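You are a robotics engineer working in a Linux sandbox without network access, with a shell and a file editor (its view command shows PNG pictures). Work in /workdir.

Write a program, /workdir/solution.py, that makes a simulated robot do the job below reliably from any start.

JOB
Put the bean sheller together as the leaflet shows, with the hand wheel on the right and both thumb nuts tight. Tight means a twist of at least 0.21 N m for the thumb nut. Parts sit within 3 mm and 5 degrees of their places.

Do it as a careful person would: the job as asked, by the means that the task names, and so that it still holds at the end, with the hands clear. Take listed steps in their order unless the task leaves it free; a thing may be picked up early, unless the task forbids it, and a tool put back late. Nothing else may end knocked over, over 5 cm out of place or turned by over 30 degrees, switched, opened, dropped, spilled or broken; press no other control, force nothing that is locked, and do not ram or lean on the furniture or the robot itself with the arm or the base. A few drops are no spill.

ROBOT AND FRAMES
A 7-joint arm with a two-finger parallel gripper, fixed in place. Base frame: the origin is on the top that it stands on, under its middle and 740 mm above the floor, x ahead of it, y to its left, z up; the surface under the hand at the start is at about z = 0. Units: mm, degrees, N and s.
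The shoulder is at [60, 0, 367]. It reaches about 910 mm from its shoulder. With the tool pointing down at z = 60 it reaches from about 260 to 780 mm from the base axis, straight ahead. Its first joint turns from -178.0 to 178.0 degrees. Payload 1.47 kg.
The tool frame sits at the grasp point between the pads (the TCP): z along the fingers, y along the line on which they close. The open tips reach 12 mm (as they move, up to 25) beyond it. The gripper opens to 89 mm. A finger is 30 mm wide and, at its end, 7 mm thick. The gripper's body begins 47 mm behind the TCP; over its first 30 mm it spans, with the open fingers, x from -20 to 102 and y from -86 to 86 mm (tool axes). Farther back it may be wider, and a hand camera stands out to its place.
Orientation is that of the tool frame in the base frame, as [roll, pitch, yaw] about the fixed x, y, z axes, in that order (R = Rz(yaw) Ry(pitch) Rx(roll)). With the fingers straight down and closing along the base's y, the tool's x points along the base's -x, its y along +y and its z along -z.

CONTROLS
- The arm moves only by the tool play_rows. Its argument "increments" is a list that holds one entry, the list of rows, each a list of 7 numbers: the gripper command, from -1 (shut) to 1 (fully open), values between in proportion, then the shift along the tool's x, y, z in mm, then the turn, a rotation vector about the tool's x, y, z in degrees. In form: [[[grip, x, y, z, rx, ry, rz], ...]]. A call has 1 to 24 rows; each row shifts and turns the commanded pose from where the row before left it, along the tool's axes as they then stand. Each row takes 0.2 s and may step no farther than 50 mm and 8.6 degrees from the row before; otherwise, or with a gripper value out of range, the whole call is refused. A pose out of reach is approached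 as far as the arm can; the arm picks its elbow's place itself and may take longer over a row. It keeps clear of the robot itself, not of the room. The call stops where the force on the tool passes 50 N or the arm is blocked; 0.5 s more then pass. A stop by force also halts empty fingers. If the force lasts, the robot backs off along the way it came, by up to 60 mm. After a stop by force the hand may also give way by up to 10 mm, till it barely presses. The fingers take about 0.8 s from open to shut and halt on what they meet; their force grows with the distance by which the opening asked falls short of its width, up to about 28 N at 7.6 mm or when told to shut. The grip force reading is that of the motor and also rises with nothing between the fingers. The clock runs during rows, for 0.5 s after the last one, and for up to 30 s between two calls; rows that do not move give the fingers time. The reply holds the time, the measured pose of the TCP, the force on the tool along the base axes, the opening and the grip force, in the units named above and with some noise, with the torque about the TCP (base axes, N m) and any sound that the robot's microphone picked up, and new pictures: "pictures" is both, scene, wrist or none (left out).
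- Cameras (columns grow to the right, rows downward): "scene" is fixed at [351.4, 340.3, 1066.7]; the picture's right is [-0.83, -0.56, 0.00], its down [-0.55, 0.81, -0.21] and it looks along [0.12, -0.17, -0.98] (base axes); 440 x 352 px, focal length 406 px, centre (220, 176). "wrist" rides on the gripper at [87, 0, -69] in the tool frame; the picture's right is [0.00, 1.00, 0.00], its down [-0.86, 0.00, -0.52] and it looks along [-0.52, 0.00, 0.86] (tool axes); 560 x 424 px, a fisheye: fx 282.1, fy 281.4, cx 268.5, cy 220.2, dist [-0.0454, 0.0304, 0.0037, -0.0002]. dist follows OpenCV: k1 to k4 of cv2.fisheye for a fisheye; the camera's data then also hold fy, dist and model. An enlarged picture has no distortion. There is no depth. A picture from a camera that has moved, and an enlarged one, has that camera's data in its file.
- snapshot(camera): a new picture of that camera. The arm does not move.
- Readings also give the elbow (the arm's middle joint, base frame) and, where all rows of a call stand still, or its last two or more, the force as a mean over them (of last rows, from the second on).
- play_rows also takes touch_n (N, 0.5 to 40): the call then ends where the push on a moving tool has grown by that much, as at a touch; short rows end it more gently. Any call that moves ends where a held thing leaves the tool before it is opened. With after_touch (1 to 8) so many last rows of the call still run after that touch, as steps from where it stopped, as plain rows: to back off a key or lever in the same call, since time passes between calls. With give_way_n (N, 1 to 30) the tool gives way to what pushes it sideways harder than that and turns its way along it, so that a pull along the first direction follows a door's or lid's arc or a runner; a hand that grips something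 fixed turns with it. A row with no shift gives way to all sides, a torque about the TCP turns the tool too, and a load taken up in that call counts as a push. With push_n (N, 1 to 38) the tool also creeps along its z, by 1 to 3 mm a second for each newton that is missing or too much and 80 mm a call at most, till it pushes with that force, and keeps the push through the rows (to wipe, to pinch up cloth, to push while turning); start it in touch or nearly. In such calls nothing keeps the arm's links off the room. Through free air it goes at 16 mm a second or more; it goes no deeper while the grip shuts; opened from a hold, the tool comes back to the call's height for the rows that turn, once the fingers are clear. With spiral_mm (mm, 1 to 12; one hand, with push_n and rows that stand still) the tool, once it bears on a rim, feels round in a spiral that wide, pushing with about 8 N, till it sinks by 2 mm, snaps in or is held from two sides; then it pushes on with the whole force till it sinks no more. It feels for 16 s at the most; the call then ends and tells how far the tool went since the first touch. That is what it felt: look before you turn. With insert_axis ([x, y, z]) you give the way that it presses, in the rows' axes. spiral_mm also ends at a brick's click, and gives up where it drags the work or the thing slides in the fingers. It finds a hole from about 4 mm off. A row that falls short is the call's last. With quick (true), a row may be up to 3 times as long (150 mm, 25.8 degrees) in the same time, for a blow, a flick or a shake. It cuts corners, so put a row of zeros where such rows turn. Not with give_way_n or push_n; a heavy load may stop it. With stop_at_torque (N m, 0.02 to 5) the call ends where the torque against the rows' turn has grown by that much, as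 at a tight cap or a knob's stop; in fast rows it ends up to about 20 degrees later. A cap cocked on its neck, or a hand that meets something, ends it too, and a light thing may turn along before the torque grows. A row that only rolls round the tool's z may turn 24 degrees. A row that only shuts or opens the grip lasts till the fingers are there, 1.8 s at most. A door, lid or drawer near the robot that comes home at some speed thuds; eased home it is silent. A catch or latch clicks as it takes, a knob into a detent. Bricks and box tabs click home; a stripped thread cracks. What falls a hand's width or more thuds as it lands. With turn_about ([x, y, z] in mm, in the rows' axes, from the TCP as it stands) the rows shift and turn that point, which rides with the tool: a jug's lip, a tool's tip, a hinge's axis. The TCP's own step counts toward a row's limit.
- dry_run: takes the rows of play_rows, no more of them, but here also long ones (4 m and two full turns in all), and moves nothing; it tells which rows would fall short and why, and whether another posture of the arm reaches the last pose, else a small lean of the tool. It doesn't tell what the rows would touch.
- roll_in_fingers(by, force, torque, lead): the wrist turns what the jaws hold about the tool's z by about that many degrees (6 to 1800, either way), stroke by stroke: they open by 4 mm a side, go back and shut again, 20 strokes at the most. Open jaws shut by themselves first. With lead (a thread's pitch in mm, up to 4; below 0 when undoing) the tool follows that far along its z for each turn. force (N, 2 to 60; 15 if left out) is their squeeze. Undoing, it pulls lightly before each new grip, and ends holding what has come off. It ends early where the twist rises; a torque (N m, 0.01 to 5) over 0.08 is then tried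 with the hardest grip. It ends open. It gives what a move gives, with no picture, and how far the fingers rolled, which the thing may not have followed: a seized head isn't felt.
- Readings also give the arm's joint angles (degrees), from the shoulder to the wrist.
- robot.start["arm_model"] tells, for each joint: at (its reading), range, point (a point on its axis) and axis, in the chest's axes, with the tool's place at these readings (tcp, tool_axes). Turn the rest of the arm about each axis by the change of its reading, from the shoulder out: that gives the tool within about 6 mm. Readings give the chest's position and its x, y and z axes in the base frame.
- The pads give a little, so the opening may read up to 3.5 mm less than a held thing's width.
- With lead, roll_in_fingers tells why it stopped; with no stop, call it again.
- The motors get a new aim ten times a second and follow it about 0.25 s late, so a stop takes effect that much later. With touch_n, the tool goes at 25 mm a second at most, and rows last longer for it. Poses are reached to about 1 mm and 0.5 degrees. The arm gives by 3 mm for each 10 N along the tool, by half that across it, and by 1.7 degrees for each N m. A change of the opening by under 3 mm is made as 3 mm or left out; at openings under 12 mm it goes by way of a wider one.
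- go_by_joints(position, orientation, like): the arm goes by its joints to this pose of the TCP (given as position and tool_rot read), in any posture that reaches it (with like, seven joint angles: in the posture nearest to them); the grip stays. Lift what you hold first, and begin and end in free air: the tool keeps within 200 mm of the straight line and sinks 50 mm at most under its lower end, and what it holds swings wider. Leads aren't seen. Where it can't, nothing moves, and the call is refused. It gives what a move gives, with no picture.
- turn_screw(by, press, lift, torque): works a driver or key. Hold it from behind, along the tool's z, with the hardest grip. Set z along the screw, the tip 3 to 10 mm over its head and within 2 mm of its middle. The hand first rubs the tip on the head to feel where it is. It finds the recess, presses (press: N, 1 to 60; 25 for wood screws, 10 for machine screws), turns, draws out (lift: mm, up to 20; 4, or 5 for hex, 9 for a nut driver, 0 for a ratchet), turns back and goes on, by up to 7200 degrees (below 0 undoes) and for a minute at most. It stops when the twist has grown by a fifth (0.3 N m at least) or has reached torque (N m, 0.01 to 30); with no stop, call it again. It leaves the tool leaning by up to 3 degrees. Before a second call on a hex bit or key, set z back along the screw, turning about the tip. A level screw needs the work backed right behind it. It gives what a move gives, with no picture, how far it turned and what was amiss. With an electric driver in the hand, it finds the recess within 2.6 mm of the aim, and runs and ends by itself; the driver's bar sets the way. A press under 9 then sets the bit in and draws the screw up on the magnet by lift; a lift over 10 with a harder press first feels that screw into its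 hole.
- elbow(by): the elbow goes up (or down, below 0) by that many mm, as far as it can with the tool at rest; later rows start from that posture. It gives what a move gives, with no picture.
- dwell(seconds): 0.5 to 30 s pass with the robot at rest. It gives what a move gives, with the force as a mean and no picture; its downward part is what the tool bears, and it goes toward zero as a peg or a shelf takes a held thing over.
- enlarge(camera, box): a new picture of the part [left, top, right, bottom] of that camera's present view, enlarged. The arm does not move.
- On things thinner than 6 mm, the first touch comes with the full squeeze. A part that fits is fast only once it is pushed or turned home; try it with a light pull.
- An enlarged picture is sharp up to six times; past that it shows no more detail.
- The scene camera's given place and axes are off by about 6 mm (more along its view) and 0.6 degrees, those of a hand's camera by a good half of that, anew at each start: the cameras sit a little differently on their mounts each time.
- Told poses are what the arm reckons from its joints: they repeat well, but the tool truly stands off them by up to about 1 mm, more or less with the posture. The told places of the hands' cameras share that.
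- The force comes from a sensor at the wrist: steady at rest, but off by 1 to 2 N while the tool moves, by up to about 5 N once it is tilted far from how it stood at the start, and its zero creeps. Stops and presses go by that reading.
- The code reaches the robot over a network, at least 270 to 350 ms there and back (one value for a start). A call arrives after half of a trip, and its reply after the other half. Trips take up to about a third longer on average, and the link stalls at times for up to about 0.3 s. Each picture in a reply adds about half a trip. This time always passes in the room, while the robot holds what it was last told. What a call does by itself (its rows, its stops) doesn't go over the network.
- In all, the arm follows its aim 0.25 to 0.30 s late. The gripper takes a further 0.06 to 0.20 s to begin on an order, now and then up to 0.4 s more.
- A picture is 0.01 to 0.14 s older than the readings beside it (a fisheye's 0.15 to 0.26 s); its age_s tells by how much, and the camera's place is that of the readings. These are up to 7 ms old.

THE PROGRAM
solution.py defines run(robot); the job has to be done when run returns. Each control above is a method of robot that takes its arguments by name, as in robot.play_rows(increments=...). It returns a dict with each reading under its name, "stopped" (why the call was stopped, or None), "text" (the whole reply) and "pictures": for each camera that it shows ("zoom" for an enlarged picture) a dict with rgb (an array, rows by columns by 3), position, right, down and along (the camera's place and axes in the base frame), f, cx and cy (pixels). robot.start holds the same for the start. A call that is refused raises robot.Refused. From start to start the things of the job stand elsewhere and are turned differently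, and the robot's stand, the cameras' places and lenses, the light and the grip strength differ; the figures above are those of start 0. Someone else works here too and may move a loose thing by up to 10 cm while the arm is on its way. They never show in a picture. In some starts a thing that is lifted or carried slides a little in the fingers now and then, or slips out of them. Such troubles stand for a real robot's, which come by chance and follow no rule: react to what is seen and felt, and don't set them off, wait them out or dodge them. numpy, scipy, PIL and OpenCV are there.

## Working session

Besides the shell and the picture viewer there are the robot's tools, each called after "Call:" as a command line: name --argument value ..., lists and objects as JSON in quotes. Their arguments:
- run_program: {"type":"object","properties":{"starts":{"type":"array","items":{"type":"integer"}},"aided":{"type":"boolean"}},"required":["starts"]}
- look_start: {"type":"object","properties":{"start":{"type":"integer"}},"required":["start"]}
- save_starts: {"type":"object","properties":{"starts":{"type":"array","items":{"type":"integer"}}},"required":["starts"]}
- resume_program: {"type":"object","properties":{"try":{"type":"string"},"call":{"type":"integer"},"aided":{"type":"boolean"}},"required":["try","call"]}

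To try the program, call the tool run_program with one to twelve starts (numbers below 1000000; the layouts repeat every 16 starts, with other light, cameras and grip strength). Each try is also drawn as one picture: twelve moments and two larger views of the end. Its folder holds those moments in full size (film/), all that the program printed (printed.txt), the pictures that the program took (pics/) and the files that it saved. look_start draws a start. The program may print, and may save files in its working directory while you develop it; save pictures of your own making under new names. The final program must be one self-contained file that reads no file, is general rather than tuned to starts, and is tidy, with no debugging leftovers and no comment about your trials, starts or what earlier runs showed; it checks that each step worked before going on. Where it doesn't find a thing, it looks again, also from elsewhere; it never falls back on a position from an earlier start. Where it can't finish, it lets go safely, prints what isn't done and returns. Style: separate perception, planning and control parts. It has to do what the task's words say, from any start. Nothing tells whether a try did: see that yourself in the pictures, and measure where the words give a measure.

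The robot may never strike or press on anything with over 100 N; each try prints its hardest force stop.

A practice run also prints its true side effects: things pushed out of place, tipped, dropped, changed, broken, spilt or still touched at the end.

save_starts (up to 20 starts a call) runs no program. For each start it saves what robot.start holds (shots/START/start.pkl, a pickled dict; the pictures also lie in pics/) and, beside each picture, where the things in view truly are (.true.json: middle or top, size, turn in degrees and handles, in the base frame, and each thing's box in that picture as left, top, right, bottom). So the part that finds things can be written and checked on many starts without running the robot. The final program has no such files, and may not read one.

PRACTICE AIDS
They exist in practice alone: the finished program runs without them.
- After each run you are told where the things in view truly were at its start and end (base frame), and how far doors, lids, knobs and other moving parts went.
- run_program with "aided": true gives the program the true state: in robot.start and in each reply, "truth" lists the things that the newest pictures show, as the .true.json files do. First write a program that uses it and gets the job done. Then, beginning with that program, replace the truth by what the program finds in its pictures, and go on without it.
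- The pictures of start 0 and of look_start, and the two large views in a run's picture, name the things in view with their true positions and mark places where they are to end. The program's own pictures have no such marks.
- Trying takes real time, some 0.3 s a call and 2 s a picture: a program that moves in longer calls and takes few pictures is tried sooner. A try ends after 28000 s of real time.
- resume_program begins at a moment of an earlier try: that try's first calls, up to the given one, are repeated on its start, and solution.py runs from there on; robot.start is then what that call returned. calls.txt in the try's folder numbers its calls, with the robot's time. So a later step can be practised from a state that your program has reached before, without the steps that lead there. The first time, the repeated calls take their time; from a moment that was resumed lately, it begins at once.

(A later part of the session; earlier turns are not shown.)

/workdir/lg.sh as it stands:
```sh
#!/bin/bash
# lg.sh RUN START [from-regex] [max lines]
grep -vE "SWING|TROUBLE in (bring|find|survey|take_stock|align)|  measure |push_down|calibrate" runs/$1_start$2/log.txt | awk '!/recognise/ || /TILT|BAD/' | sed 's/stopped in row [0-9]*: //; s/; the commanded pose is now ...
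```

```bash
cd /workdir; ls runs | tail -22; ls runs/028_start151; ./lg.sh 028 151 . 120 260
```

```text
027_start128
027_start129
027_start130
027_start131
027_start132
027_start133
027_start134
027_start136
027_start137
027_start140
027_start141
027_start142
028_start145
028_start148
028_start149
028_start150
028_start151
028_start152
028_start154
028_start155
028_start158
028_start159
calls.pkl
calls.txt
film
film.png
log.txt
pics
printed.txt
solution.py
#0 p-1 SEAT left lower bearing 0.0
#91 p26 survey 161.9 lacking [] frame 1 1 0 -0 0 clutter 150 154
#101 p27 pick [624 275 14.] tilt 0 cost 0.0 w 19.1 19.2 [26 39 -0 86 0 55 59.]
#105 p28 measure_load [0.3 0.4 0.9 0.1 -0.1 -0.3] [0.82]
#110 p30 align [0.2 0.3 -0 -0.3 0 -0.2] [0.1 0.3 0.4 0 0 0 ] [0.79, 0.6]
#131 p30 slide_in False aside 0.0 [0.5 0.2 50 -0.3 0.2 0.2] -3.7:0/23.7 -4.9:1/-28.6 -4.9:4/-4.0 -5.1:8/1.4 -5.3:10/0.7 -6.0:12/1.9 -6.6:13/-0.7 -7.4:15/5.5
#135 p31 align [0 0 -0.1 -0.2 -0.2 0 ] [-0.1 0.2 0.2 -0 0 -0 ] [0.78, 0.62]
#155 p31 slide_in False aside 0.6 [-0.1 -0.2 51.8 0.2 0.1 0.3] -3.6:0/-5.2 -4.7:0/-47.5 -4.6:3/-6.7 -4.8:9/5.9 -4.9:10/0.3 -5.6:11/1.1 -5.6:15/-4.2
#159 p32 align [-0.2 -0 0 0.3 0.1 0.1] [-0.1 0 0.1 -0 0 0 ] [0.78, 0.6]
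#179 p32 slide_in False aside 0.0 [0.9 -0.9 52.3 0.3 -0.2 0.1] -3.4:0/2.4 -4.5:0/36.3 -5.1:2/3.0 -5.1:6/-11.6 -5.1:10/-2.7 -5.1:13/-7.4 -5.1:17/-4.4
#183 p33 align [-0.1 0.3 -0.2 0 -0.1 -0.1] [0.1 -0.2 0.1 0 0 0 ] [0.78, 0.59]
#206 p33 slide_in False aside -0.6 [1.2 -0.6 48.4 -0.1 -0.1 0.3] -3.0:-0/-67.3 -4.1:-0/-66.3 -5.2:4/-1.4 -5.2:6/-8.7 -5.4:7/-3.7 -6.4:11/2.5 -6.5:12/2.5 -7.2:13/3.5 -8.1:15/1.3 -9.0:16/-6.7
#210 p34 align [0.2 -0.3 0.1 -0.3 0 -0 ] [-0.6 -0.2 -0 -0 -0 0.2] [0.78, 0.62]
#229 p34 slide_in False aside -1.2 [0.7 -0.9 52.5 0.2 0.1 -0.2] -3.7:0/19.3 -4.7:1/-51.3 -4.9:3/11.7 -4.9:8/-0.9 -4.9:11/5.6 -4.9:16/5.4
#233 p35 align [-0.1 -0.1 -0 0.7 0.1 0.2] [0.1 0 -0 -0 0 0.1] [0.76, 0.61]
#265 p35 slide_in False aside -0.6 [-1.1 -0.6 47.4 0.2 -0.2 -0.1] -3.2:1/-33.3 -4.4:1/-22.1 -5.0:4/-0.3 -5.0:9/0.4 -5.0:12/-2.3 -5.1:16/0.7 -5.1:18/-0.1 -5.1:22/2.1 -5.1:24/0.8 -5.2:28/0.3 -5.2:29/-0.3 -5.6:31/-0.7 -7.7:30/2.9 -8.8:30/1.4 -10.0:29/1.6 -10.0:34
#270 p37 measure_load [-0 0.3 -4.9 -0.7 -0.1 0.1] [0.79]
#270 p37 align [-0 0.3 -4.9 -0.7 -0.1 0.1] [0.1 -0.1 0.1 -0 0 0 ] [0.64]
#287 p37 slide_in False aside 0.0 [0.6 0 51.3 -0 0.2 0.3] -3.3:-0/-27.6 -4.7:0/2.4 -4.9:2/-7.8 -4.9:7/12.3 -5.2:10/1.3 -5.2:13/8.3
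#291 p38 align [-0 -0.1 -0.2 -0.2 -0.1 -0.1] [-0.2 0.2 0.1 -0 0 0 ] [0.79, 0.66]
#311 p38 slide_in False aside 0.6 [-0.2 -0.1 51.6 -0 -0.2 0.4] -3.2:0/-70.3 -4.6:0/-53.0 -5.0:3/-13.0 -5.0:6/-1.7 -5.0:11/-5.8 -5.1:13/-1.5 -5.8:16/-7.1
#382 p58 survey 566.0 lacking [] frame 0 0 -0 0 0 clutter 27 145
#383 p59 measure_load [3.2 -0.3 10 0.7 9.9 -0.2] [0.58]
#386 p60 measure_load [-2.5 -0.2 1.5 -0.1 -8.9 0.1] [0.81]
#391 p60 set_down [317 306 0.]
#401 p61 pick [318 307 14.] tilt 0 cost 0.0 w 19.1 19.2 [50 2 -0 143 0 36 5.]
#404 p62 measure_load [-1 0.4 0.2 -0 0.2 -0.3] [0.83]
#409 p64 align [-0.1 0.3 -0.3 -0.3 -0.1 -0 ] [-0 0.4 0.5 0 0 -0.1] [0.79, 0.61]
#450 p64 slide_in True aside 0.0 [-0.1 -0.3 -4.3 0.3 -0.2 0.2] -3.3:-0/31.6 -4.1:1/7.3 -5.4:3/-0.9 -5.5:7/0.0 -5.6:11/2.6 -6.3:12/-2.7 -7.2:14/3.7 -7.6:15/-1.2 -8.6:16/0.4 -10.6:16/0.1 -12.3:16/-0.5
#455 p66 inspect [-0.1 0.1 0.3 -0.8 0.3 -0.3] 0.76 [(58.0, 0)]
#455 p66 SEAT right lower bearing 673.5
#466 p67 STOP play_rows the held thing left the tool [-1.0, -0.2, -0.2] [502.5, 392.8, 179.5] 0.0
#466 p67 SOUND thud
#466 p67 TROUBLE in pick the bearing slipped out of the fingers
#525 p84 recognise bearing [521 473 36.] 0.73 0.93 0.61 | 0.29 0.47 0.50 | 0.28 0.47 0.51 -> 1 1 -5 -78 90 TILT {name: roller bearing, centre: [521.0, 491.0, 10.0], size: [19.0, 34.0, 28.0], yaw: 69.0, tilt: 90, foot_top_z: [0.0, 19.0]} BAD
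#536 p87 survey 813.6 lacking [] frame 1 0 0 0 0 clutter 23 147
#546 p88 pick [654 213 14.] tilt 0 cost 0.2 w 19.1 18.9 [20 40 0 84 0 55 124.]
#549 p89 measure_load [0.8 0.5 -0.2 0.3 0.2 -0.2] [0.81]
#554 p91 align [0.4 -0.1 -0.3 -0.4 -0.1 -0.1] [-0.2 0.3 0.1 0 -0 -0.1] [0.77, 0.57]
#598 p91 slide_in True aside 0.0 [-0 0.2 -4 0.3 -0.2 0.4] -4.1:-1/5.6 -4.1:3/-3.5 -4.1:5/1.6 -4.2:9/5.6 -4.3:11/-1.3 -5.2:12/0.6 -5.5:13/-0.4 -6.1:15/3.0 -6.7:17/1.2 -7.6:18/0.7 -8.1:18/3.7 -10.3:19/1.6 -11.5:19/3.4
#603 p93 inspect [-0.2 0.2 0.5 -0.6 0.4 0.2] 0.8 [(58.0, 0)]
#603 p93 SEAT drive roller 915.0
#613 p94 pick [254 -77 36.] tilt 20 cost 0.9 w 27.1 26.9 [-31 -12 -2 153 5 58 101.]
#616 p95 measure_load [1.2 -0.3 -0.6 0.2 -0.2 0.1] [0.62]
#622 p98 measure_load [-0.2 0.3 0 0.1 0 -0.1] [0.6]
#622 p98 align [-0.2 0.3 0 0.1 0 -0.1] [0.1 -0.4 0.1 0.1 -0 0 ] [0.67]
#627 p98 lower True [0.9 -0.2 0.4 -0.1 0.2 0.1] [0 -1 2.] [21 23 -0 135 -1 22 13.]
#632 p100 inspect [1 0.2 0.2 0.2 0.3 0.2] 0.63 [(63.0, 13)]
#632 p100 SEAT left upper bearing 959.1
#642 p101 pick [499 -18 14.] tilt 0 cost 0.3 w 19.1 18.9 [-2 8 -0 135 0 38 -150.]
#645 p102 measure_load [-0.4 -0.7 2.4 0.1 0.1 -0 ] [0.83]
#650 p104 align [0.2 0.2 -0.1 0.3 -0 0.1] [-0.2 -0.4 0.1 -0 0 0.1] [0.78, 0.83]
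#681 p104 slide_in True aside 0.0 [0 1.2 -4.7 -0.1 -0.4 -0.2] -3.5:0/7.3 -4.7:0/2.3 -5.1:3/-10.5 -5.2:7/1.1 -5.7:11/1.9 -6.2:12/2.4 -7.1:14/0.9 -7.6:16/1.7 -8.3:17/1.6 -9.4:17/3.7 -11.5:17/-1.2
#686 p106 inspect [0.1 -0.3 0.2 -0.1 0.3 -0 ] 0.8 [(86.0, 0)]
#686 p106 SEAT right upper bearing 1040.0
#697 p107 pick [522 491 9.] tilt 30 cost 3.5 w 34.2 34.0 [10 29 33 124 11 5 135.]
#703 p108 measure_load [-1.8 -0.3 -1.6 0.1 -0.5 0.1] [0.8]
#708 p108 set_down [317 306 0.]
#720 p109 pick [318 306 14.] tilt 0 cost 0.0 w 19.1 19.2 [50 1 -0 142 0 37 5.]
#723 p110 measure_load [-0.5 0.8 -0.4 0.1 -0 -0.4] [0.81]
#728 p112 align [0.1 -0.1 -0.3 -0.4 0.1 -0.1] [-0.1 0.5 0.1 0 0 -0.1] [0.78, 0.65]
#752 p112 slide_in True aside 0.0 [0.4 -0.2 5.2 -0.2 0 0 ] -3.7:0/-15.9 -4.3:1/57.6 -4.3:6/8.0 -4.5:6/-6.2 -4.5:11/2.0 -4.6:12/-1.0 -4.7:14/-3.1 -6.4:14/3.0 -7.0:16/-2.0 -7.1:17/0.1 -8.1:18/-3.1 -9.3:18/-0.4 -11.0:18/0.9 -12.0:18/1.8
#757 p114 inspect [0.5 0.5 5.6 -0.3 -0.1 -0.2] 0.78 [(91.0, 0)]
#778 p114 STOP play_rows the held thing left the tool [-1.3, -1.5, 1.3] [509.1, 158.3, 125.2] 13.6
#781 p114 press_home
#784 p116 inspect [0.4 0.2 0.1 -0.3 0.3 0.6] 0.84 [(86.0, 0)]
#784 p116 SEAT pressure roller 1189.3
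#794 p117 pick [309 -124 36.] tilt 0 cost 0.1 w 27.1 26.4 [-27 -20 -0 167 0 33 -69.]
#797 p118 measure_load [0.6 -0.2 0.3 -0.1 0.2 -0.1] [0.7]
#802 p120 align [-0.2 0 -0.2 -0 -0 -0 ] [-0.2 0.2 0.1 0 0 0 ] [0.7, 0.69]
#805 p120 lower True [0.2 0.5 1 -0.1 -0.2 0.1] [0 -0 -0.] [14 15 6 140 -4 25 16.]
#810 p122 inspect [0.5 0.4 1.3 0 -0.6 0.1] 0.77 [(91.0, 9)]
#810 p122 SEAT chute 1228.0
#820 p123 STOP play_rows the held thing left the tool [-1.4, -1.2, 0.0] [564.8, 316.2, 189.4] 0.0
#820 p123 TROUBLE in pick the chute slipped out of the fingers
#866 p136 recognise chute [451 308 36.] 0.57 0.91 0.85 | 0.25 0.61 0.59 | 0.26 0.41 0.45 -> 1 1 -8 0 79 TILT {name: feed chute, centre: [454.0, 311.0, 18.0], size: [60.0, 44.0, 73.0], yaw: -62.0, tilt: 79, foot_top_z: [-11.0, 46.0]} BAD
#866 p136 survey 1319.9 lacking [] frame 1 0 0 0 0 clutter 25 146
#877 p137 pick [454 312 17.] tilt 34 cost 2.9 w 60.2 60.0 [57 1 4 169 44 -27 -12.]
#878 p137 REFUSED go_by_joints it found no way there; nothing moved
#884 p138 measure_load [1.3 0.3 -1 -0.2 -0.9 0 ] [0.66]
#890 p141 measure_load [0.2 -0.3 -0.3 0.1 -0.1 0.1] [0.57]
#890 p141 align [0.2 -0.3 -0.3 0.1 -0.1 0.1] [-0.1 0.2 0.5 -0 0 0.1] [0.58]
#893 p141 lower True [0.1 0.2 -0 0 0 0 ] [-0 -0 -0.] [-18 28 14 132 55 47 30.]
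#898 p143 inspect [0.2 -0.2 0.3 0.3 -0.2 -0 ] 0.66 [(51.0, 0)]
#898 p143 SEAT guard 1372.4
#909 p144 pick [878 163 17.] tilt 45 cost 6.4 w 13.9 13.9 [47 44 -38 109 -23 -8 -124.]
#914 p145 measure_load [1.2 -0.5 -0.1 0.3 -0.1 -0.3] [0.44, 0.48]
#920 p148 measure_load [0.5 0.5 -0.7 -0.2 0.2 -0.1] [0.48]
#920 p148 align [0.5 0.5 -0.7 -0.2 0.2 -0.1] [0.1 -0.3 0.2 0 0 0 ] [0.8]
#931 p148 lower False [0 -0.8 22.9 0 -0.2 0.1] [1 -1 -2.] [16 42 1 86 6 96 8.]
#936 p150 measure_load [-0.5 -0.8 0.2 0.5 -0.2 0.2] [0.46]
#936 p150 align [-0.5 -0.8 0.2 0.5 -0.2 0.2] [-0.1 0.2 -0.1 0 0 -0 ] [0.8]
#947 p150 lower True [0.9 0.6 1.3 0 0.1 0 ] [1 -1 -4.] [16 45 1 86 5 94 7.]
#952 p152 inspect [-2.1 0.6 -1 -0.5 -0.1 0 ] 0.54 [(119.0, 0)]
#952 p152 SEAT left thumb nut 1448.3
#963 p153 pick [382 -27 9.] tilt 0 cost 0.0 w 27.9 27.5 [-5 -11 0 158 0 32 -14.]
#966 p154 measure_load [-0.1 0.2 -0.7 0 0.4 0 ] [0.89]
#971 p156 align [-0.1 -0.3 0 -0.1 -0 0 ] [0 0.1 -0 -0 -0 0 ] [0.89, 0.78]
#982 p156 lower True [-0.3 0.2 7.1 0 0.1 0.3] [-0 -1 -0.] [12 1 14 150 0 30 -13.]
#987 p158 inspect [0.2 0.3 6.9 -0 -0.5 0 ] 0.87 [(128.0, 0)]
#1045 p158 draw_up 0.39 260
#1047 p158 tighten
#1050 p160 inspect [-0.5 0.1 -0.2 -0.1 0.3 -0.3] 0.85 [(122.0, 0)]
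#1050 p160 SEAT right thumb nut 1619.7
#1061 p161 pick [375 -152 9.] tilt 0 cost 0.0 w 27.9 27.5 [-26 -6 0 153 0 33 23.]
#1064 p162 measure_load [0.4 -0.2 -1.1 -0 0.3 -0.1] [0.88]
#1069 p164 align [-0.1 0.3 0.1 -0.1 -0 -0.1] [-0.2 -0.1 -0.1 -0 0 0 ] [0.85, 0.92]
#1080 p164 lower True [0.3 0.1 6.8 0 0.1 -0.1] [-0 -0 0.] [21 18 0 126 1 37 13.]
#1085 p166 inspect [-2 0.1 7.4 -0.1 -1 0.2] 0.88 [(128.0, 0)]
#1142 p166 draw_up 0.33 260
#1144 p166 tighten
#1147 p168 inspect [0 -0.9 1 0.8 0.5 -0.2] 0.8 [(122.0, 0)]
#1149 p168 END 1807.1 cpu 108 MB 441
```

```bash
cd /workdir; for s in 148 154; do echo == $s; ./lg.sh 028 $s . 200 200 | grep -vE "align|measure_load" | head -70; done
```

```text
== 148
#0 p-1 SEAT left lower bearing 0.0
#58 p15 recognise drive roller [242 21 10.] 0.66 0.92 0.71 | 0.27 0.69 0.49 | 0.20 0.36 0.35 -> 1 -1 -0 1 0 TILT {name: drive roller, centre: [251.0, 23.0, 22.0], size: [160.0, 64.0, 64.0], yaw: 31.0,
#85 p24 survey 141.0 lacking [] frame 1 -0 -0 0 0 clutter 125 176
#95 p25 pick [745 120 14.] tilt 0 cost 0.0 w 19.1 19.1 [10 57 0 56 0 68 -8.]
#146 p28 slide_in True aside 0.0 [-0.2 -0.6 -2 -0 0.2 -0.1] -3.9:0/-41.0 -4.7:2/-10.5 -5.0:3/-2.9 -5.0:8/-1.5 -5.1:9/2.8 -6.4:9/6.4 -6.8:12/-0.4 -7.0:13/3.3 -8.2:14/3.0 -8.7:14/2.8 -10.9:14/0.5 -11.6:
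#151 p30 inspect [0.1 0.2 0 -0.6 -0.5 -0.1] 0.8 [(58.0, 0)]
#151 p30 SEAT right lower bearing 235.7
#161 p31 pick [543 382 13.] tilt 0 cost 0.0 w 19.1 18.7 [38 37 -0 90 0 53 24.]
#183 p34 slide_in False aside 0.0 [-0.3 -0.1 51.5 -0.3 0 -0.1] -3.9:-0/-31.3 -4.9:1/-8.7 -5.2:4/2.7 -5.2:8/-2.0 -5.2:10/4.0 -5.9:13/5.1
#203 p35 slide_in False aside 0.6 [-0.7 -0.1 48.4 0.1 0 0 ] -3.5:0/-17.2 -4.8:0/-47.8 -5.0:3/0.1 -5.0:9/0.1 -5.0:10/2.4 -5.3:13/-1.1 -5.7:14/1.3 -6.2:16/-0.3 -7.0:17/3.0 -7.7:20/1.8 -8.9:19/5.6
#227 p36 slide_in False aside 1.2 [-0 -0.8 52.5 -0.1 -0.2 -0.2] -3.1:0/21.2 -4.4:1/24.6 -4.9:2/5.4 -4.9:9/-3.2 -4.9:11/-3.7 -4.9:15/-2.5 -4.9:16/-4.4
#254 p37 slide_in False aside 0.6 [-0.7 -0.7 49 0.1 0.4 0 ] -3.5:0/-17.3 -4.7:0/-24.1 -5.2:2/-8.9 -5.2:6/-5.5 -5.2:11/-3.0 -5.4:12/-1.2 -6.1:15/1.4 -6.6:16/1.6 -7.6:18/3.1 -8.4:19/5.9
#277 p38 slide_in False aside 1.2 [0.2 -0.8 52.4 0.1 -0 0 ] -3.6:1/-27.2 -4.5:1/-5.6 -4.9:4/-13.3 -4.9:8/-4.4 -5.0:10/-4.8 -5.0:15/-4.8
#302 p39 slide_in False aside 0.6 [-0.4 -0.7 50.8 -0 0.3 0 ] -3.8:0/12.6 -5.1:-0/31.4 -5.1:3/3.9 -5.1:6/2.8 -5.2:10/1.2 -5.4:11/-0.3 -6.2:13/2.5 -6.6:14/4.8
#347 p40 slide_in True aside 1.2 [-0.9 -0.6 -2.9 0 0.2 -0.3] -2.6:0/31.7 -3.5:1/-5.6 -5.6:1/-12.7 -5.6:3/-1.3 -5.6:8/-3.8 -5.6:10/1.6 -6.0:14/0.5 -6.5:15/1.1 -7.1:17/0.1 -7.7:18/0.9 -8.1:20/2.2 -9.7:2
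#352 p42 inspect [-0.2 0.3 0.3 -0.4 0.6 -0.4] 0.82 [(58.0, 0)]
#352 p42 SEAT drive roller 491.6
#360 p43 TROUBLE in pick the hand met something on its way to the drive roller
#396 p53 recognise drive roller [316 66 22.] 0.69 0.87 0.70 | 0.42 0.82 0.49 | 0.29 0.80 0.44 -> 1 -1 -0 0 0 TILT {name: drive roller, centre: [331.0, 63.0, 21.0], size: [160.0, 64.0, 64.0], yaw: -178
#425 p62 survey 606.5 lacking [] frame 1 -0 -0 0 0 clutter 46 155
#436 p63 pick [332 63 21.] tilt 2 cost 0.1 w 27.1 26.8 [13 -28 1 170 0 37 11.]
#447 p66 lower True [0.1 -0.5 1.1 -0 -0.1 -0.3] [-0 -0 -2.] [0 20 7 144 -1 6 -12.]
#452 p68 inspect [-0.8 -0.4 1.3 -0.1 0.7 -0.1] 0.68 [(63.0, 169)]
#452 p68 SEAT left upper bearing 644.7
#462 p69 pick [453 201 13.] tilt 0 cost 0.0 w 19.1 18.7 [27 8 0 134 0 38 -34.]
#508 p72 slide_in True aside 0.0 [-0.6 -0.9 -3.7 -0 0.2 0.1] -3.5:0/13.6 -4.4:1/-0.2 -4.4:5/2.7 -4.5:7/3.0 -4.8:9/3.8 -5.2:10/-0.2 -5.9:11/7.7 -6.3:13/0.4 -7.1:16/-1.0 -7.6:17/-0.7 -8.3:18/2.1 -8.8:19
#513 p74 inspect [-0.2 0.2 -0.1 -0.4 -0.1 0.1] 0.81 [(86.0, 0)]
#513 p74 SEAT right upper bearing 730.4
#521 p75 TROUBLE in pick the hand met something on its way to the bearing
#578 p92 survey 842.2 lacking [] frame 0 -0 -0 0 0 clutter 47 150
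#588 p93 pick [636 26 14.] tilt 10 cost 2.3 w 19.1 18.7 [-2 40 1 82 5 66 -148.]
#618 p96 slide_in True aside 0.0 [0.3 0.8 3.2 -0.2 0.2 0.4] -3.7:0/-39.4 -4.9:0/-2.5 -5.9:0/-2.2 -5.9:6/-3.8 -6.1:8/1.9 -6.7:10/-0.5 -7.7:11/-1.4 -8.8:13/-1.4 -9.6:12/1.5 -11.2:13/-1.5
#623 p98 inspect [-0.5 -0.9 5.1 -1 1.1 0.5] 0.76 [(90.0, 0)]
#636 p98 STOP play_rows the held thing left the tool [-1.0, -0.5, 1.0] [454.6, 50.6, 126.1] 13.6
#639 p98 press_home
#642 p100 inspect [-0.1 0.3 0.2 0.3 -0.1 0.8] 0.78 [(86.0, 0)]
#642 p100 SEAT pressure roller 935.8
#652 p101 pick [405 -124 36.] tilt 0 cost 0.1 w 27.1 26.8 [-20 -3 -0 150 0 33 -62.]
#669 p104 lower True [-0.6 -0.1 0.7 -0 0.1 0.2] [1 0 -1.] [11 21 -2 131 1 28 -12.]
#674 p106 inspect [-1 0.3 1.1 -0.1 0.6 -0.2] 0.75 [(91.0, 9)]
#674 p106 SEAT chute 977.9
#685 p107 pick [642 297 37.] tilt 0 cost 0.0 w 60.2 60.1 [27 43 0 74 -0 64 -58.]
#839 p153 survey 1246.4 lacking [] frame 0 0 -0 0 0 clutter 182 219
#849 p155 set_down [388 229 0.]
#859 p156 pick [388 231 36.] tilt 0 cost 0.0 w 60.2 60.1 [35 -4 0 141 0 43 -10.]
#1010 p200 survey 1520.2 lacking [] frame 0 -0 -0 0 0 clutter 527 15
#1022 p202 set_down [388 229 0.]
#1032 p203 pick [388 229 36.] tilt 0 cost 0.0 w 60.2 60.1 [35 -4 0 141 0 43 -10.]
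#1191 p249 survey 1814.8 lacking [] frame 0 -0 -0 0 0 clutter 174 219
#1201 p251 set_down [388 229 0.]
#1211 p252 pick [388 229 36.] tilt 0 cost 0.0 w 60.2 60.1 [35 -4 0 141 0 43 -10.]
#1231 p258 set_down [388 229 0.]
#1232 p258 END 1879.1 cpu 200 MB 506
== 154
#0 p-1 SEAT left lower bearing 0.0
#41 p10 recognise frame [405 139 10.] 0.55 0.93 0.78 | 0.21 0.87 0.78 | 0.15 0.44 0.42 -> 1 6 -0 0 0 BAD
#92 p26 survey 157.2 lacking [] frame 2 1 -0 0 0 clutter 26 165
#102 p27 pick [597 75 14.] tilt 0 cost 0.0 w 19.1 18.7 [8 24 0 111 0 45 -6.]
#132 p30 slide_in False aside 0.0 [0.7 0.2 51.9 -0.1 0.1 0.3] -3.5:0/13.2 -3.9:1/-24.7 -3.9:7/-2.3 -4.1:9/0.0 -4.1:11/-1.1 -4.8:13/-1.9 -5.2:18/-0.2 -5.5:20/-4.2
#167 p31 slide_in True aside -0.6 [0 -0.9 -4.9 -0.1 -0.2 0 ] -3.8:0/-25.2 -4.8:0/-6.6 -5.2:3/4.8 -5.2:7/1.0 -5.2:12/0.4 -5.5:14/3.5 -5.7:16/-0.8 -5.8:22/2.4 -5.8:24/0.3 -5.9:28/1.5 -6.0:30/1.1 -10.7:2
#172 p33 inspect [-0.1 0.2 0.1 -0.3 0.4 0.2] 0.82 [(58.0, 0)]
#172 p33 SEAT right lower bearing 266.6
#183 p34 STOP play_rows the held thing left the tool [0.7, 0.4, -0.2] [641.0, 235.6, 180.0] 0.0
#183 p34 SOUND thud
#183 p34 TROUBLE in pick the bearing slipped out of the fingers
#239 p50 recognise bearing [615 211 22.] 0.46 0.73 0.62 | 0.36 0.66 0.61 | 0.38 0.51 0.51 -> 0 5 8 -3 90 TILT {name: roller bearing, centre: [610.0, 202.0, 16.0], size: [19.0, 34.0, 28.0], yaw: -173.0
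#252 p54 survey 399.6 lacking [] frame 2 2 0 0 0 clutter 29 155
#262 p55 STOP play_rows the held thing left the tool [0.5, 0.8, -1.0] [689.0, 320.8, 178.8] 0.0
#262 p55 TROUBLE in pick the bearing slipped out of the fingers
#324 p73 recognise bearing [615 210 22.] 0.44 0.73 0.62 | 0.35 0.66 0.60 | 0.39 0.50 0.50 -> 1 4 8 -3 90 TILT {name: roller bearing, centre: [610.0, 202.0, 16.0], size: [19.0, 34.0, 28.0], yaw: -173.0
#345 p78 survey 570.1 lacking [bearing] frame 2 2 0 0 0 clutter 24 155
#355 p79 pick [607 163 14.] tilt 0 cost 0.9 w 19.1 18.7 [16 29 0 103 0 48 -62.]
#404 p82 slide_in True aside 0.0 [-0.6 0.9 -3.2 -0.1 -0.2 0 ] -3.7:-0/-11.7 -5.0:1/9.9 -5.4:3/4.1 -5.4:6/2.8 -5.9:10/-0.8 -6.3:11/-1.8 -7.3:13/0.6 -7.6:14/-0.7 -8.3:15/1.5 -9.8:15/0.6 -11.4:14/-1.8
#409 p84 inspect [0.3 0.3 -0.4 0.7 -0.2 0.3] 0.83 [(58.0, 0)]
#409 p84 SEAT drive roller 662.7
#420 p85 pick [252 -26 36.] tilt 22 cost 1.8 w 27.1 26.8 [-28 -15 3 156 10 59 131.]
#442 p89 lower True [0.1 0 1.4 -0.1 0.2 0.1] [0 0 -2.] [10 16 18 157 31 -6 -41.]
#447 p91 inspect [-0.5 0.4 0.9 -0.1 0.4 -0.2] 0.63 [(63.0, 12)]
#447 p91 SEAT left upper bearing 715.2
#459 p92 pick [611 198 17.] tilt 45 cost 6.6 w 19.1 18.7 [-18 39 9 96 42 66 -129.]
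#497 p96 slide_in True aside 0.0 [-0.4 -0.6 -6.2 0.3 -0 -0.3] -3.6:0/3.3 -4.8:0/-16.6 -6.1:0/-13.5 -7.8:0/-3.9 -9.6:1/-12.4 -10.6:1/-12.8 -10.8:8/-0.0 -10.9:11/-1.7 -11.0:17/-1.6
#502 p98 inspect [0.9 -0.7 4.2 -1.7 -2.6 0.6] 0.47 []
#506 p98 STOP play_rows the force on the tool passed its limit at 56 N (the readings are from after the stop); the c [-0.7, -0.2, 4.7] [344.5, 102.4, 151.8] 9.2
#508 p98 STOP play_rows the force on the tool passed its limit at 58 N (the readings are from after the stop); the c [-1.5, 0.3, 4.4] [345.5, 103.0, 151.7] 9.2
#510 p98 STOP play_rows the force on the tool passed its limit at 59 N (the readings are from after the stop); the c [-0.7, 1.5, 4.1] [346.2, 104.2, 151.7] 14.1
#512 p98 STOP play_rows the force on the tool passed its limit at 53 N (the readings are from after the stop); the c [0.8, 0.1, -0.4] [347.4, 105.2, 149.7] 13.6
#521 p98 STOP play_rows the force on the tool passed its limit at 55 N (the readings are from after the stop); the c [0.0, 0.8, 3.3] [354.2, 107.3, 149.4] 13.2
#525 p98 press_home
#528 p100 inspect None 0.4 []
#592 p119 recognise bearing [764 347 10.] 0.51 0.68 0.49 | 0.19 0.77 0.54 | 0.37 0.65 0.46 -> -1 1 8 -4 90 TILT {name: roller bearing, centre: [750.0, 330.0, 16.0], size: [19.0, 34.0, 28.0], yaw: 117.
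#613 p125 survey 989.8 lacking [bearing, thumb nut] frame 2 1 -0 0 0 clutter 26 157
#848 p195 recognise bearing [746 327 36.] 0.51 0.67 0.57 | 0.39 0.65 0.55 | 0.20 0.75 0.58 -> -1 1 8 -3 90 TILT {name: roller bearing, centre: [750.0, 330.0, 16.0], size: [19.0, 34.0, 28.0], yaw: 117.
#892 p208 survey 1534.6 lacking [bearing] frame 2 2 0 0 0 clutter 150 165
#955 p227 recognise bearing [745 326 36.] 0.52 0.68 0.51 | 0.38 0.67 0.48 | 0.20 0.72 0.55 -> -1 1 8 -3 90 TILT {name: roller bearing, centre: [750.0, 330.0, 16.0], size: [19.0, 34.0, 28.0], yaw: 117.
#987 p235 survey 1723.1 lacking [bearing, thumb nut] frame 2 1 -0 0 0 clutter 24 157
#989 p235 END 1728.0 cpu 252 MB 624
```

```bash
cd /workdir; grep -h "slide_in" runs/028_start*/log.txt | grep -v TROUBLE | sed 's/^#[0-9]* p[0-9]* *slide_in //; s/\. / /g; s/  */ /g' | cut -c1-330 | awk '{print}' | grep -c . ; for s in 145 149 150 152 155 158 159; do echo == $s;  grep -hE "slide_in|SEAT.*bearing|push_down" runs/028_start$s/log.txt | grep -v TROUBLE | sed 's/^#[0-9]* p[0-9]* *//; s/slide_in //; s/\. / /g; s/  */ /g; s/\/[-0-9.]*//g' | cut -c1-200; done
```

```text
81
== 145
-1 SEAT left lower bearing 0.0
False aside 0.0 [-0.9 -0.4 52.9 -0.1 -0.3 -0 ] -2.9:-0 -4.2:1 -4.5:6 -4.5:8 -4.5:10 -4.5:15
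push_down 1.0 [-4 -4 42.] 18.9
True aside 0.6 [-0.2 0.4 -4 0.4 0.1 0.1] -3.7:0 -3.7:3 -3.7:6 -4.4:7 -4.9:12 -4.7:14 -4.7:17 -5.6:12 -8.1:16 -8.3:17 -10.1:17 -11.3:17
SEAT right lower bearing 282.1
False aside 0.0 [-0.2 -0.1 51.7 0.4 -0.1 -0.4] -3.9:0 -5.2:0 -5.5:3 -5.5:10 -5.5:11 -5.5:16 -5.6:17 -5.7:19
False aside 0.6 [ 0.3 -0.7 52.6 0.4 -0 -0.5] -3.3:-0 -4.6:0 -4.8:4 -4.8:9 -4.8:10 -4.9:16
False aside 0.0 [-0.6 -0.8 52.3 0.3 -0 0.1] -3.2:0 -4.4:-0 -5.1:3 -5.1:6 -5.1:10 -5.2:13 -5.2:16
push_down 0.1 [-0 -1 29.] 18.9
True aside 0.6 [-0.2 -0.4 -4.8 0.3 0.4 0.3] -3.3:-0 -4.7:0 -4.7:4 -4.7:9 -5.7:7 -5.7:10 -5.8:15 -6.0:16 -6.4:18 -7.5:22 -7.6:22 -8.5:25 -9.1:25 -11.0:25 -12.2:25
SEAT left upper bearing 658.3
False aside 0.0 [-0.4 0.5 23.3 -0 0.3 -0.2] -3.7:0 -3.7:7 -4.1:9 -4.7:10 -5.0:14 -5.1:17
push_down -0.0 [ 0 -2 29.] 18.9
True aside -0.6 [ 0.4 0.1 -5 0.1 0.4 0.2] -3.3:1 -3.3:4 -3.8:8 -4.2:10 -4.3:14 -4.3:17 -6.5:15 -6.9:17 -7.5:19 -8.2:20 -10.3:21 -11.1:20
SEAT right upper bearing 764.4
False aside 0.0 [ 0 -0.3 20.7 0.4 0 0.1] -3.8:0 -4.7:0 -4.7:3 -4.9:8 -5.5:10 -6.1:11 -7.3:13 -7.5:14 -8.7:15
False aside -0.6 [ 0.1 -0.8 24.3 0.1 -0.1 0.2] -3.6:0 -4.9:1 -5.2:4 -5.2:9 -5.2:11 -5.2:16
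push_down -0.8 [-0 -1 15.] 18.9
True aside 0.0 [-0 -0.7 4.1 0.2 -0 0 ] -3.4:-0 -4.6:-0 -5.8:1 -6.2:4 -6.3:9 -6.5:10 -7.2:12 -8.0:13 -8.7:15 -10.2:15 -11.7:14
push_down 2.0 [-8 -5 44.] 10.8
== 149
-1 SEAT left lower bearing 0.0
push_down 3.5 [ 0 -1 -4.] 18.9
True aside 0.0 [ 0.2 1.1 -1.4 -0.5 -0.1 0 ] -3.3:1 -4.0:5 -4.3:8 -4.8:14 -5.2:16 -5.5:17 -6.8:20 -7.5:20 -9.0:20 -10.3:20 -12.1:20
SEAT right lower bearing 245.3
push_down 1.3 [-5 -2 43.] 18.9
True aside 0.0 [-0.2 -0.3 -3.6 -0.1 -0.2 0 ] -3.4:1 -3.5:4 -4.0:8 -4.5:10 -5.1:12 -6.1:14 -7.0:14 -8.3:16 -9.4:16 -10.6:16 -12.5:16
SEAT left upper bearing 446.9
push_down -1.1 [ 0 1 26.] 18.9
True aside 0.0 [-0.2 0.1 -6.1 -0.4 -0.2 0.1] -2.9:0 -4.5:1 -4.5:5 -4.6:11 -4.7:14 -5.6:17 -6.4:18 -7.1:22 -7.9:21 -9.5:23 -10.6:22 -12.1:23
SEAT right upper bearing 527.2
== 150
-1 SEAT left lower bearing 0.0
False aside 0.0 [-0 -0.7 51.3 -0.3 0.1 0.1] -3.9:-0 -3.9:4 -4.0:6 -4.9:6 -5.0:10 -5.0:15
False aside -0.6 [-1.1 -0.8 50.9 -0.4 0.2 -0.1] -2.8:0 -4.0:0 -5.2:3 -5.2:6 -5.2:11 -5.2:15 -5.2:18 -5.3:24 -5.3:26 -5.5:30 -6.5:29
push_down 0.8 [-5 5 46.] 18.8
True aside 0.0 [-0.3 -0.9 -2.2 -0.1 -0.2 -0.3] -3.0:0 -4.2:-0 -5.3:4 -5.4:7 -5.7:8 -6.1:11 -6.9:12 -8.1:14 -9.2:15 -10.2:16 -11.5:16
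SEAT right lower bearing 309.8
False aside 0.0 [-0 1.4 48.8 -0.2 0.3 0.2] -3.4:1 -3.8:3 -4.7:7 -5.0:10 -5.9:11 -6.4:12 -8.2:14 -8.6:14
push_down -0.2 [ 0 0 21.] 16.8
True aside 0.6 [ 0.3 -1.3 -5.2 -0.5 0.1 0.3] -2.5:3 -4.9:2 -5.0:6 -5.0:9 -5.0:16 -5.0:17 -5.1:22 -5.2:25 -6.4:26 -8.1:24 -9.0:26 -9.4:27 -10.9:27 -12.7:27
push_down 49.3 [ -9 27 -24.] 18.8
False aside 0.0 [-2 0.9 44.3 -0.2 -0.2 0 ] -0.7:2 -4.1:-1 -4.3:3 -6.0:1 -6.3:4 -8.8:3 -9.8:2 -10.3:5 -11.3:7
False aside 0.6 [-0.5 -0.8 49.4 0.3 -0.2 0.2] -3.0:0 -4.6:-0 -6.0:0 -7.3:3 -7.3:9 -7.3:12 -7.3:16 -7.5:19 -8.0:22
False aside 0.0 [-0.3 0.3 47.6 -0.2 -0.1 -0.2] -1.3:7 -1.4:10 -3.6:8 -4.7:8 -6.9:8 -7.6:8 -9.6:7 -9.8:14
False aside 0.6 [ 1 -1 54.2 -0.1 -0.3 0.5] -3.0:6 -3.0:12 -3.1:15 -3.2:18
False aside 1.2 [ 0.3 -0.1 50.2 0.5 -0.1 0.1] -2.3:2 -2.3:5 -4.2:6 -6.1:7 -6.5:10 -6.6:13 -7.2:18
== 152
-1 SEAT left lower bearing 0.0
push_down 0.3 [-0 -3 37.] 18.9
True aside 0.0 [ 0.4 -0.3 -4.7 0 -0.1 -0.1] -3.5:0 -4.7:0 -5.0:3 -5.0:7 -5.0:13 -5.0:15 -5.7:18 -6.2:20 -7.0:22 -7.0:23 -7.6:26 -8.5:27 -10.1:26 -11.8:26
SEAT right lower bearing 262.7
push_down 0.7 [-5 -3 44.] 18.9
True aside 0.0 [ 0.1 -0.5 -4.3 0.6 -0.1 -0 ] -3.7:0 -4.6:1 -5.0:4 -5.0:9 -5.1:10 -5.3:12 -6.2:14 -6.9:16 -7.6:18 -8.9:18 -10.3:18 -11.3:18
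SEAT left upper bearing 402.1
False aside 0.0 [ 0.7 -0.5 24.5 0 0.3 0.1] -3.4:0 -4.3:0 -4.8:3 -4.8:7 -5.0:13 -5.0:15
False aside -0.6 [ 0.8 -0.3 20.8 0 0.3 -0.3] -3.4:0 -4.7:1 -4.9:6 -5.3:8 -6.1:10 -7.0:12 -7.7:13 -8.6:14
push_down 0.5 [-4 -6 45.] 18.9
True aside 0.0 [-0.2 -0.1 -4.5 0.5 0 -0.1] -3.5:0 -4.5:1 -5.2:3 -5.2:7 -6.5:10 -6.8:11 -7.6:12 -8.3:13 -10.2:14 -11.1:14
SEAT right upper bearing 541.9
push_down -1.0 [-1 -0 28.] 18.9
True aside 0.0 [ 0.4 -0.1 0 -0 0.2 -0 ] -3.4:0 -3.6:3 -3.6:10 -4.1:11 -4.2:13 -4.6:16 -4.9:17 -5.2:19 -6.0:23 -6.2:24 -7.0:25 -7.8:27 -8.7:28 -10.2:28 -11.9:28
== 155
-1 SEAT left lower bearing 0.0
False aside 0.0 [-0.3 -0.4 53.2 0.3 0.3 -0.3] -3.3:-0 -4.2:0 -4.2:4 -4.2:9 -4.2:11 -4.2:17
push_down 1.1 [-4 1 45.] 18.7
True aside 0.6 [-0 -0.6 -3.9 0.5 -0.3 -0.2] -3.8:0 -5.4:-0 -5.4:4 -5.4:9 -5.4:10 -5.6:15 -5.9:18 -5.9:19 -6.7:21 -7.1:23 -7.6:24 -8.4:27 -9.9:26 -11.4:26
SEAT right lower bearing 411.1
push_down 1.4 [-5 2 45.] 18.7
True aside 0.0 [-0.1 -0.5 -3.8 0.3 -0 -0.2] -3.1:-0 -4.4:0 -4.4:4 -4.6:9 -4.8:12 -4.9:15 -5.0:19 -7.1:16 -7.2:18 -8.4:21 -9.8:20 -10.9:20 -12.8:20
SEAT left upper bearing 554.9
False aside 0.0 [ 0 -0.7 22.4 0.2 0.2 -0.2] -3.7:0 -4.4:2 -5.7:3 -5.7:7 -5.7:12 -5.8:13 -6.2:16 -7.0:17
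push_down 1.1 [-6 3 46.] 18.7
True aside 0.6 [-0.8 -0.8 -3.9 0.2 0.1 -0.3] -3.3:0 -5.0:0 -5.8:2 -5.8:7 -5.8:9 -5.9:13 -6.3:15 -6.9:16 -7.5:18 -8.5:20 -9.3:21 -10.5:21 -11.5:21
SEAT right upper bearing 673.6
False aside 0.0 [-0.6 0 25.3 -0.2 0.1 0.1] -2.6:1 -3.8:2 -4.1:4 -4.1:10 -4.1:12 -4.1:18
False aside 0.6 [ 0.8 -0.5 25.4 0.1 0.2 -0.2] -2.8:-0 -4.0:2 -4.0:7 -4.1:10 -4.1:15
push_down -0.2 [-1 -0 18.] 18.7
True aside 0.0 [ 0 -0.6 4.7 0.4 0 0.2] -2.9:0 -4.3:1 -4.3:7 -4.5:9 -4.6:12 -4.6:18 -6.4:15 -7.7:17 -8.1:18 -9.9:18 -10.6:18 -11.9:18
push_down 2.1 [-7 5 43.] 10.9
== 158
-1 SEAT left lower bearing 0.0
False aside 0.0 [-0.1 0.3 52.2 0.1 0.1 0.1] -3.3:0 -4.9:0 -5.2:3 -5.2:6 -5.3:10 -5.3:12 -5.3:16 -5.1:18 -5.1:22
push_down 1.6 [-3 -4 42.] 18.7
True aside 0.6 [-0.5 -0.7 -3.4 0.5 0.1 0.1] -3.4:-0 -4.7:1 -5.2:2 -5.2:6 -5.2:10 -5.2:12 -5.5:16 -6.0:17 -6.4:19 -7.1:22 -7.5:22 -8.1:24 -9.2:25 -10.8:24 -11.8:25
SEAT right lower bearing 275.6
False aside 0.0 [ 1.5 -0 50.7 0.2 0 0 ] -3.2:-0 -4.3:0 -4.4:4 -4.4:10 -4.4:12 -4.4:17 -4.4:18 -4.5:23 -4.5:25 -4.6:29 -4.8:30 -6.8:27
push_down 2.4 [-6 -4 44.] 18.7
True aside -0.6 [ 0.4 -0.3 -1.5 0.5 0.1 0.1] -3.2:0 -4.3:1 -4.3:5 -4.6:9 -4.8:10 -4.8:13 -4.7:17 -4.9:20 -7.7:17 -8.3:18 -10.2:18 -11.4:18
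SEAT left upper bearing 575.7
False aside 0.0 [ 0.1 1.3 19.7 -0.4 0.2 0.2] -3.5:-0 -4.8:1 -5.1:3 -5.3:6 -5.7:8 -7.1:10 -7.4:11 -8.3:13 -9.7:13
False aside 0.6 [-0.5 0.7 18.6 0.3 0 0.2] -3.3:1 -4.1:2 -5.0:3 -5.5:7 -6.0:9 -7.1:10 -7.3:11 -7.9:12 -9.7:13 -10.8:13
False aside 0.0 [-0.4 0.7 23.2 0.2 0.1 0.1] -3.1:1 -4.9:1 -5.3:2 -5.8:6 -6.0:9 -6.2:13 -6.2:15
push_down 0.3 [-5 -5 36.] 18.7
True aside 0.6 [-0.4 1.7 -4.6 -0 -0.1 0.2] -3.4:0 -4.3:1 -5.8:2 -6.1:2 -6.3:8 -6.6:9 -7.7:10 -8.4:12 -9.8:13 -10.6:13 -12.3:13
SEAT right upper bearing 754.2
push_down -1.7 [-1 -1 22.] 18.7
True aside 0.0 [ 0.1 0.3 7.2 -0 0 -0.2] -3.0:0 -3.7:4 -3.7:7 -4.3:10 -4.4:12 -4.6:16 -4.7:19 -5.2:23 -8.0:19 -8.1:20 -8.5:22 -10.3:22 -12.0:22
push_down 7.3 [-8 -6 43.] 11.3
push_down 5.8 [-10 -5 43.] 12.1
push_down -4.2 [-1 -2 4.] 17.2
== 159
-1 SEAT left lower bearing 0.0
False aside 0.0 [ 0.1 0.7 50.5 -0.2 0.3 -0 ] -3.6:-0 -4.5:1 -4.9:4 -4.9:9 -4.9:12 -5.0:15 -5.5:17 -6.2:18 -6.9:21
push_down 1.1 [-4 -1 43.] 18.7
True aside 0.6 [-0.7 1.2 -3.8 -0.1 -0.1 0.2] -3.0:0 -4.4:1 -4.9:2 -4.9:7 -4.9:9 -4.9:14 -5.3:16 -6.3:17 -6.8:19 -7.5:21 -8.2:23 -8.8:24 -10.5:23 -12.4:23
SEAT right lower bearing 300.1
False aside 0.0 [ 0.3 -0.3 52.7 -0.1 0 -0 ] -3.2:0 -4.3:1 -4.7:3 -4.7:7 -4.7:11 -4.7:13
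False aside -0.6 [-0.3 -0.2 52.5 -0.1 -0 -0 ] -3.6:-0 -4.7:-0 -4.9:3 -4.9:6 -4.9:10 -4.9:12 -4.9:18
False aside 0.0 [ 1 -1 48.6 -0.1 0 -0 ] -3.2:-0 -4.4:0 -5.2:4 -5.2:5 -5.2:11 -5.2:13 -5.2:18 -5.2:20 -5.3:24 -5.3:26 -5.6:30 -6.4:29 -7.2:30 -8.8:31 -8.8:32 -8.8:37 -8.8:38
False aside -0.6 [-0.6 -0.2 52 -0.1 -0 -0.1] -2.9:-0 -4.6:-0 -5.2:2 -5.2:6 -5.2:9 -5.2:13 -5.2:18 -5.2:20 -5.3:24 -5.3:27 -5.4:28 -5.4:32 -5.5:33
False aside 0.0 [ 1 -0.3 52.5 0.1 0.3 0.4] -3.8:1 -4.6:1 -4.9:4 -4.9:9 -4.9:11 -4.9:16
push_down 0.6 [-5 -3 44.] 18.7
True aside -0.6 [ 0.7 -0.5 -0.4 -0.2 0.2 0 ] -3.1:0 -4.6:1 -4.6:4 -5.3:6 -6.0:8 -6.5:9 -7.3:11 -8.3:11 -9.6:12 -10.8:12 -12.1:12
```

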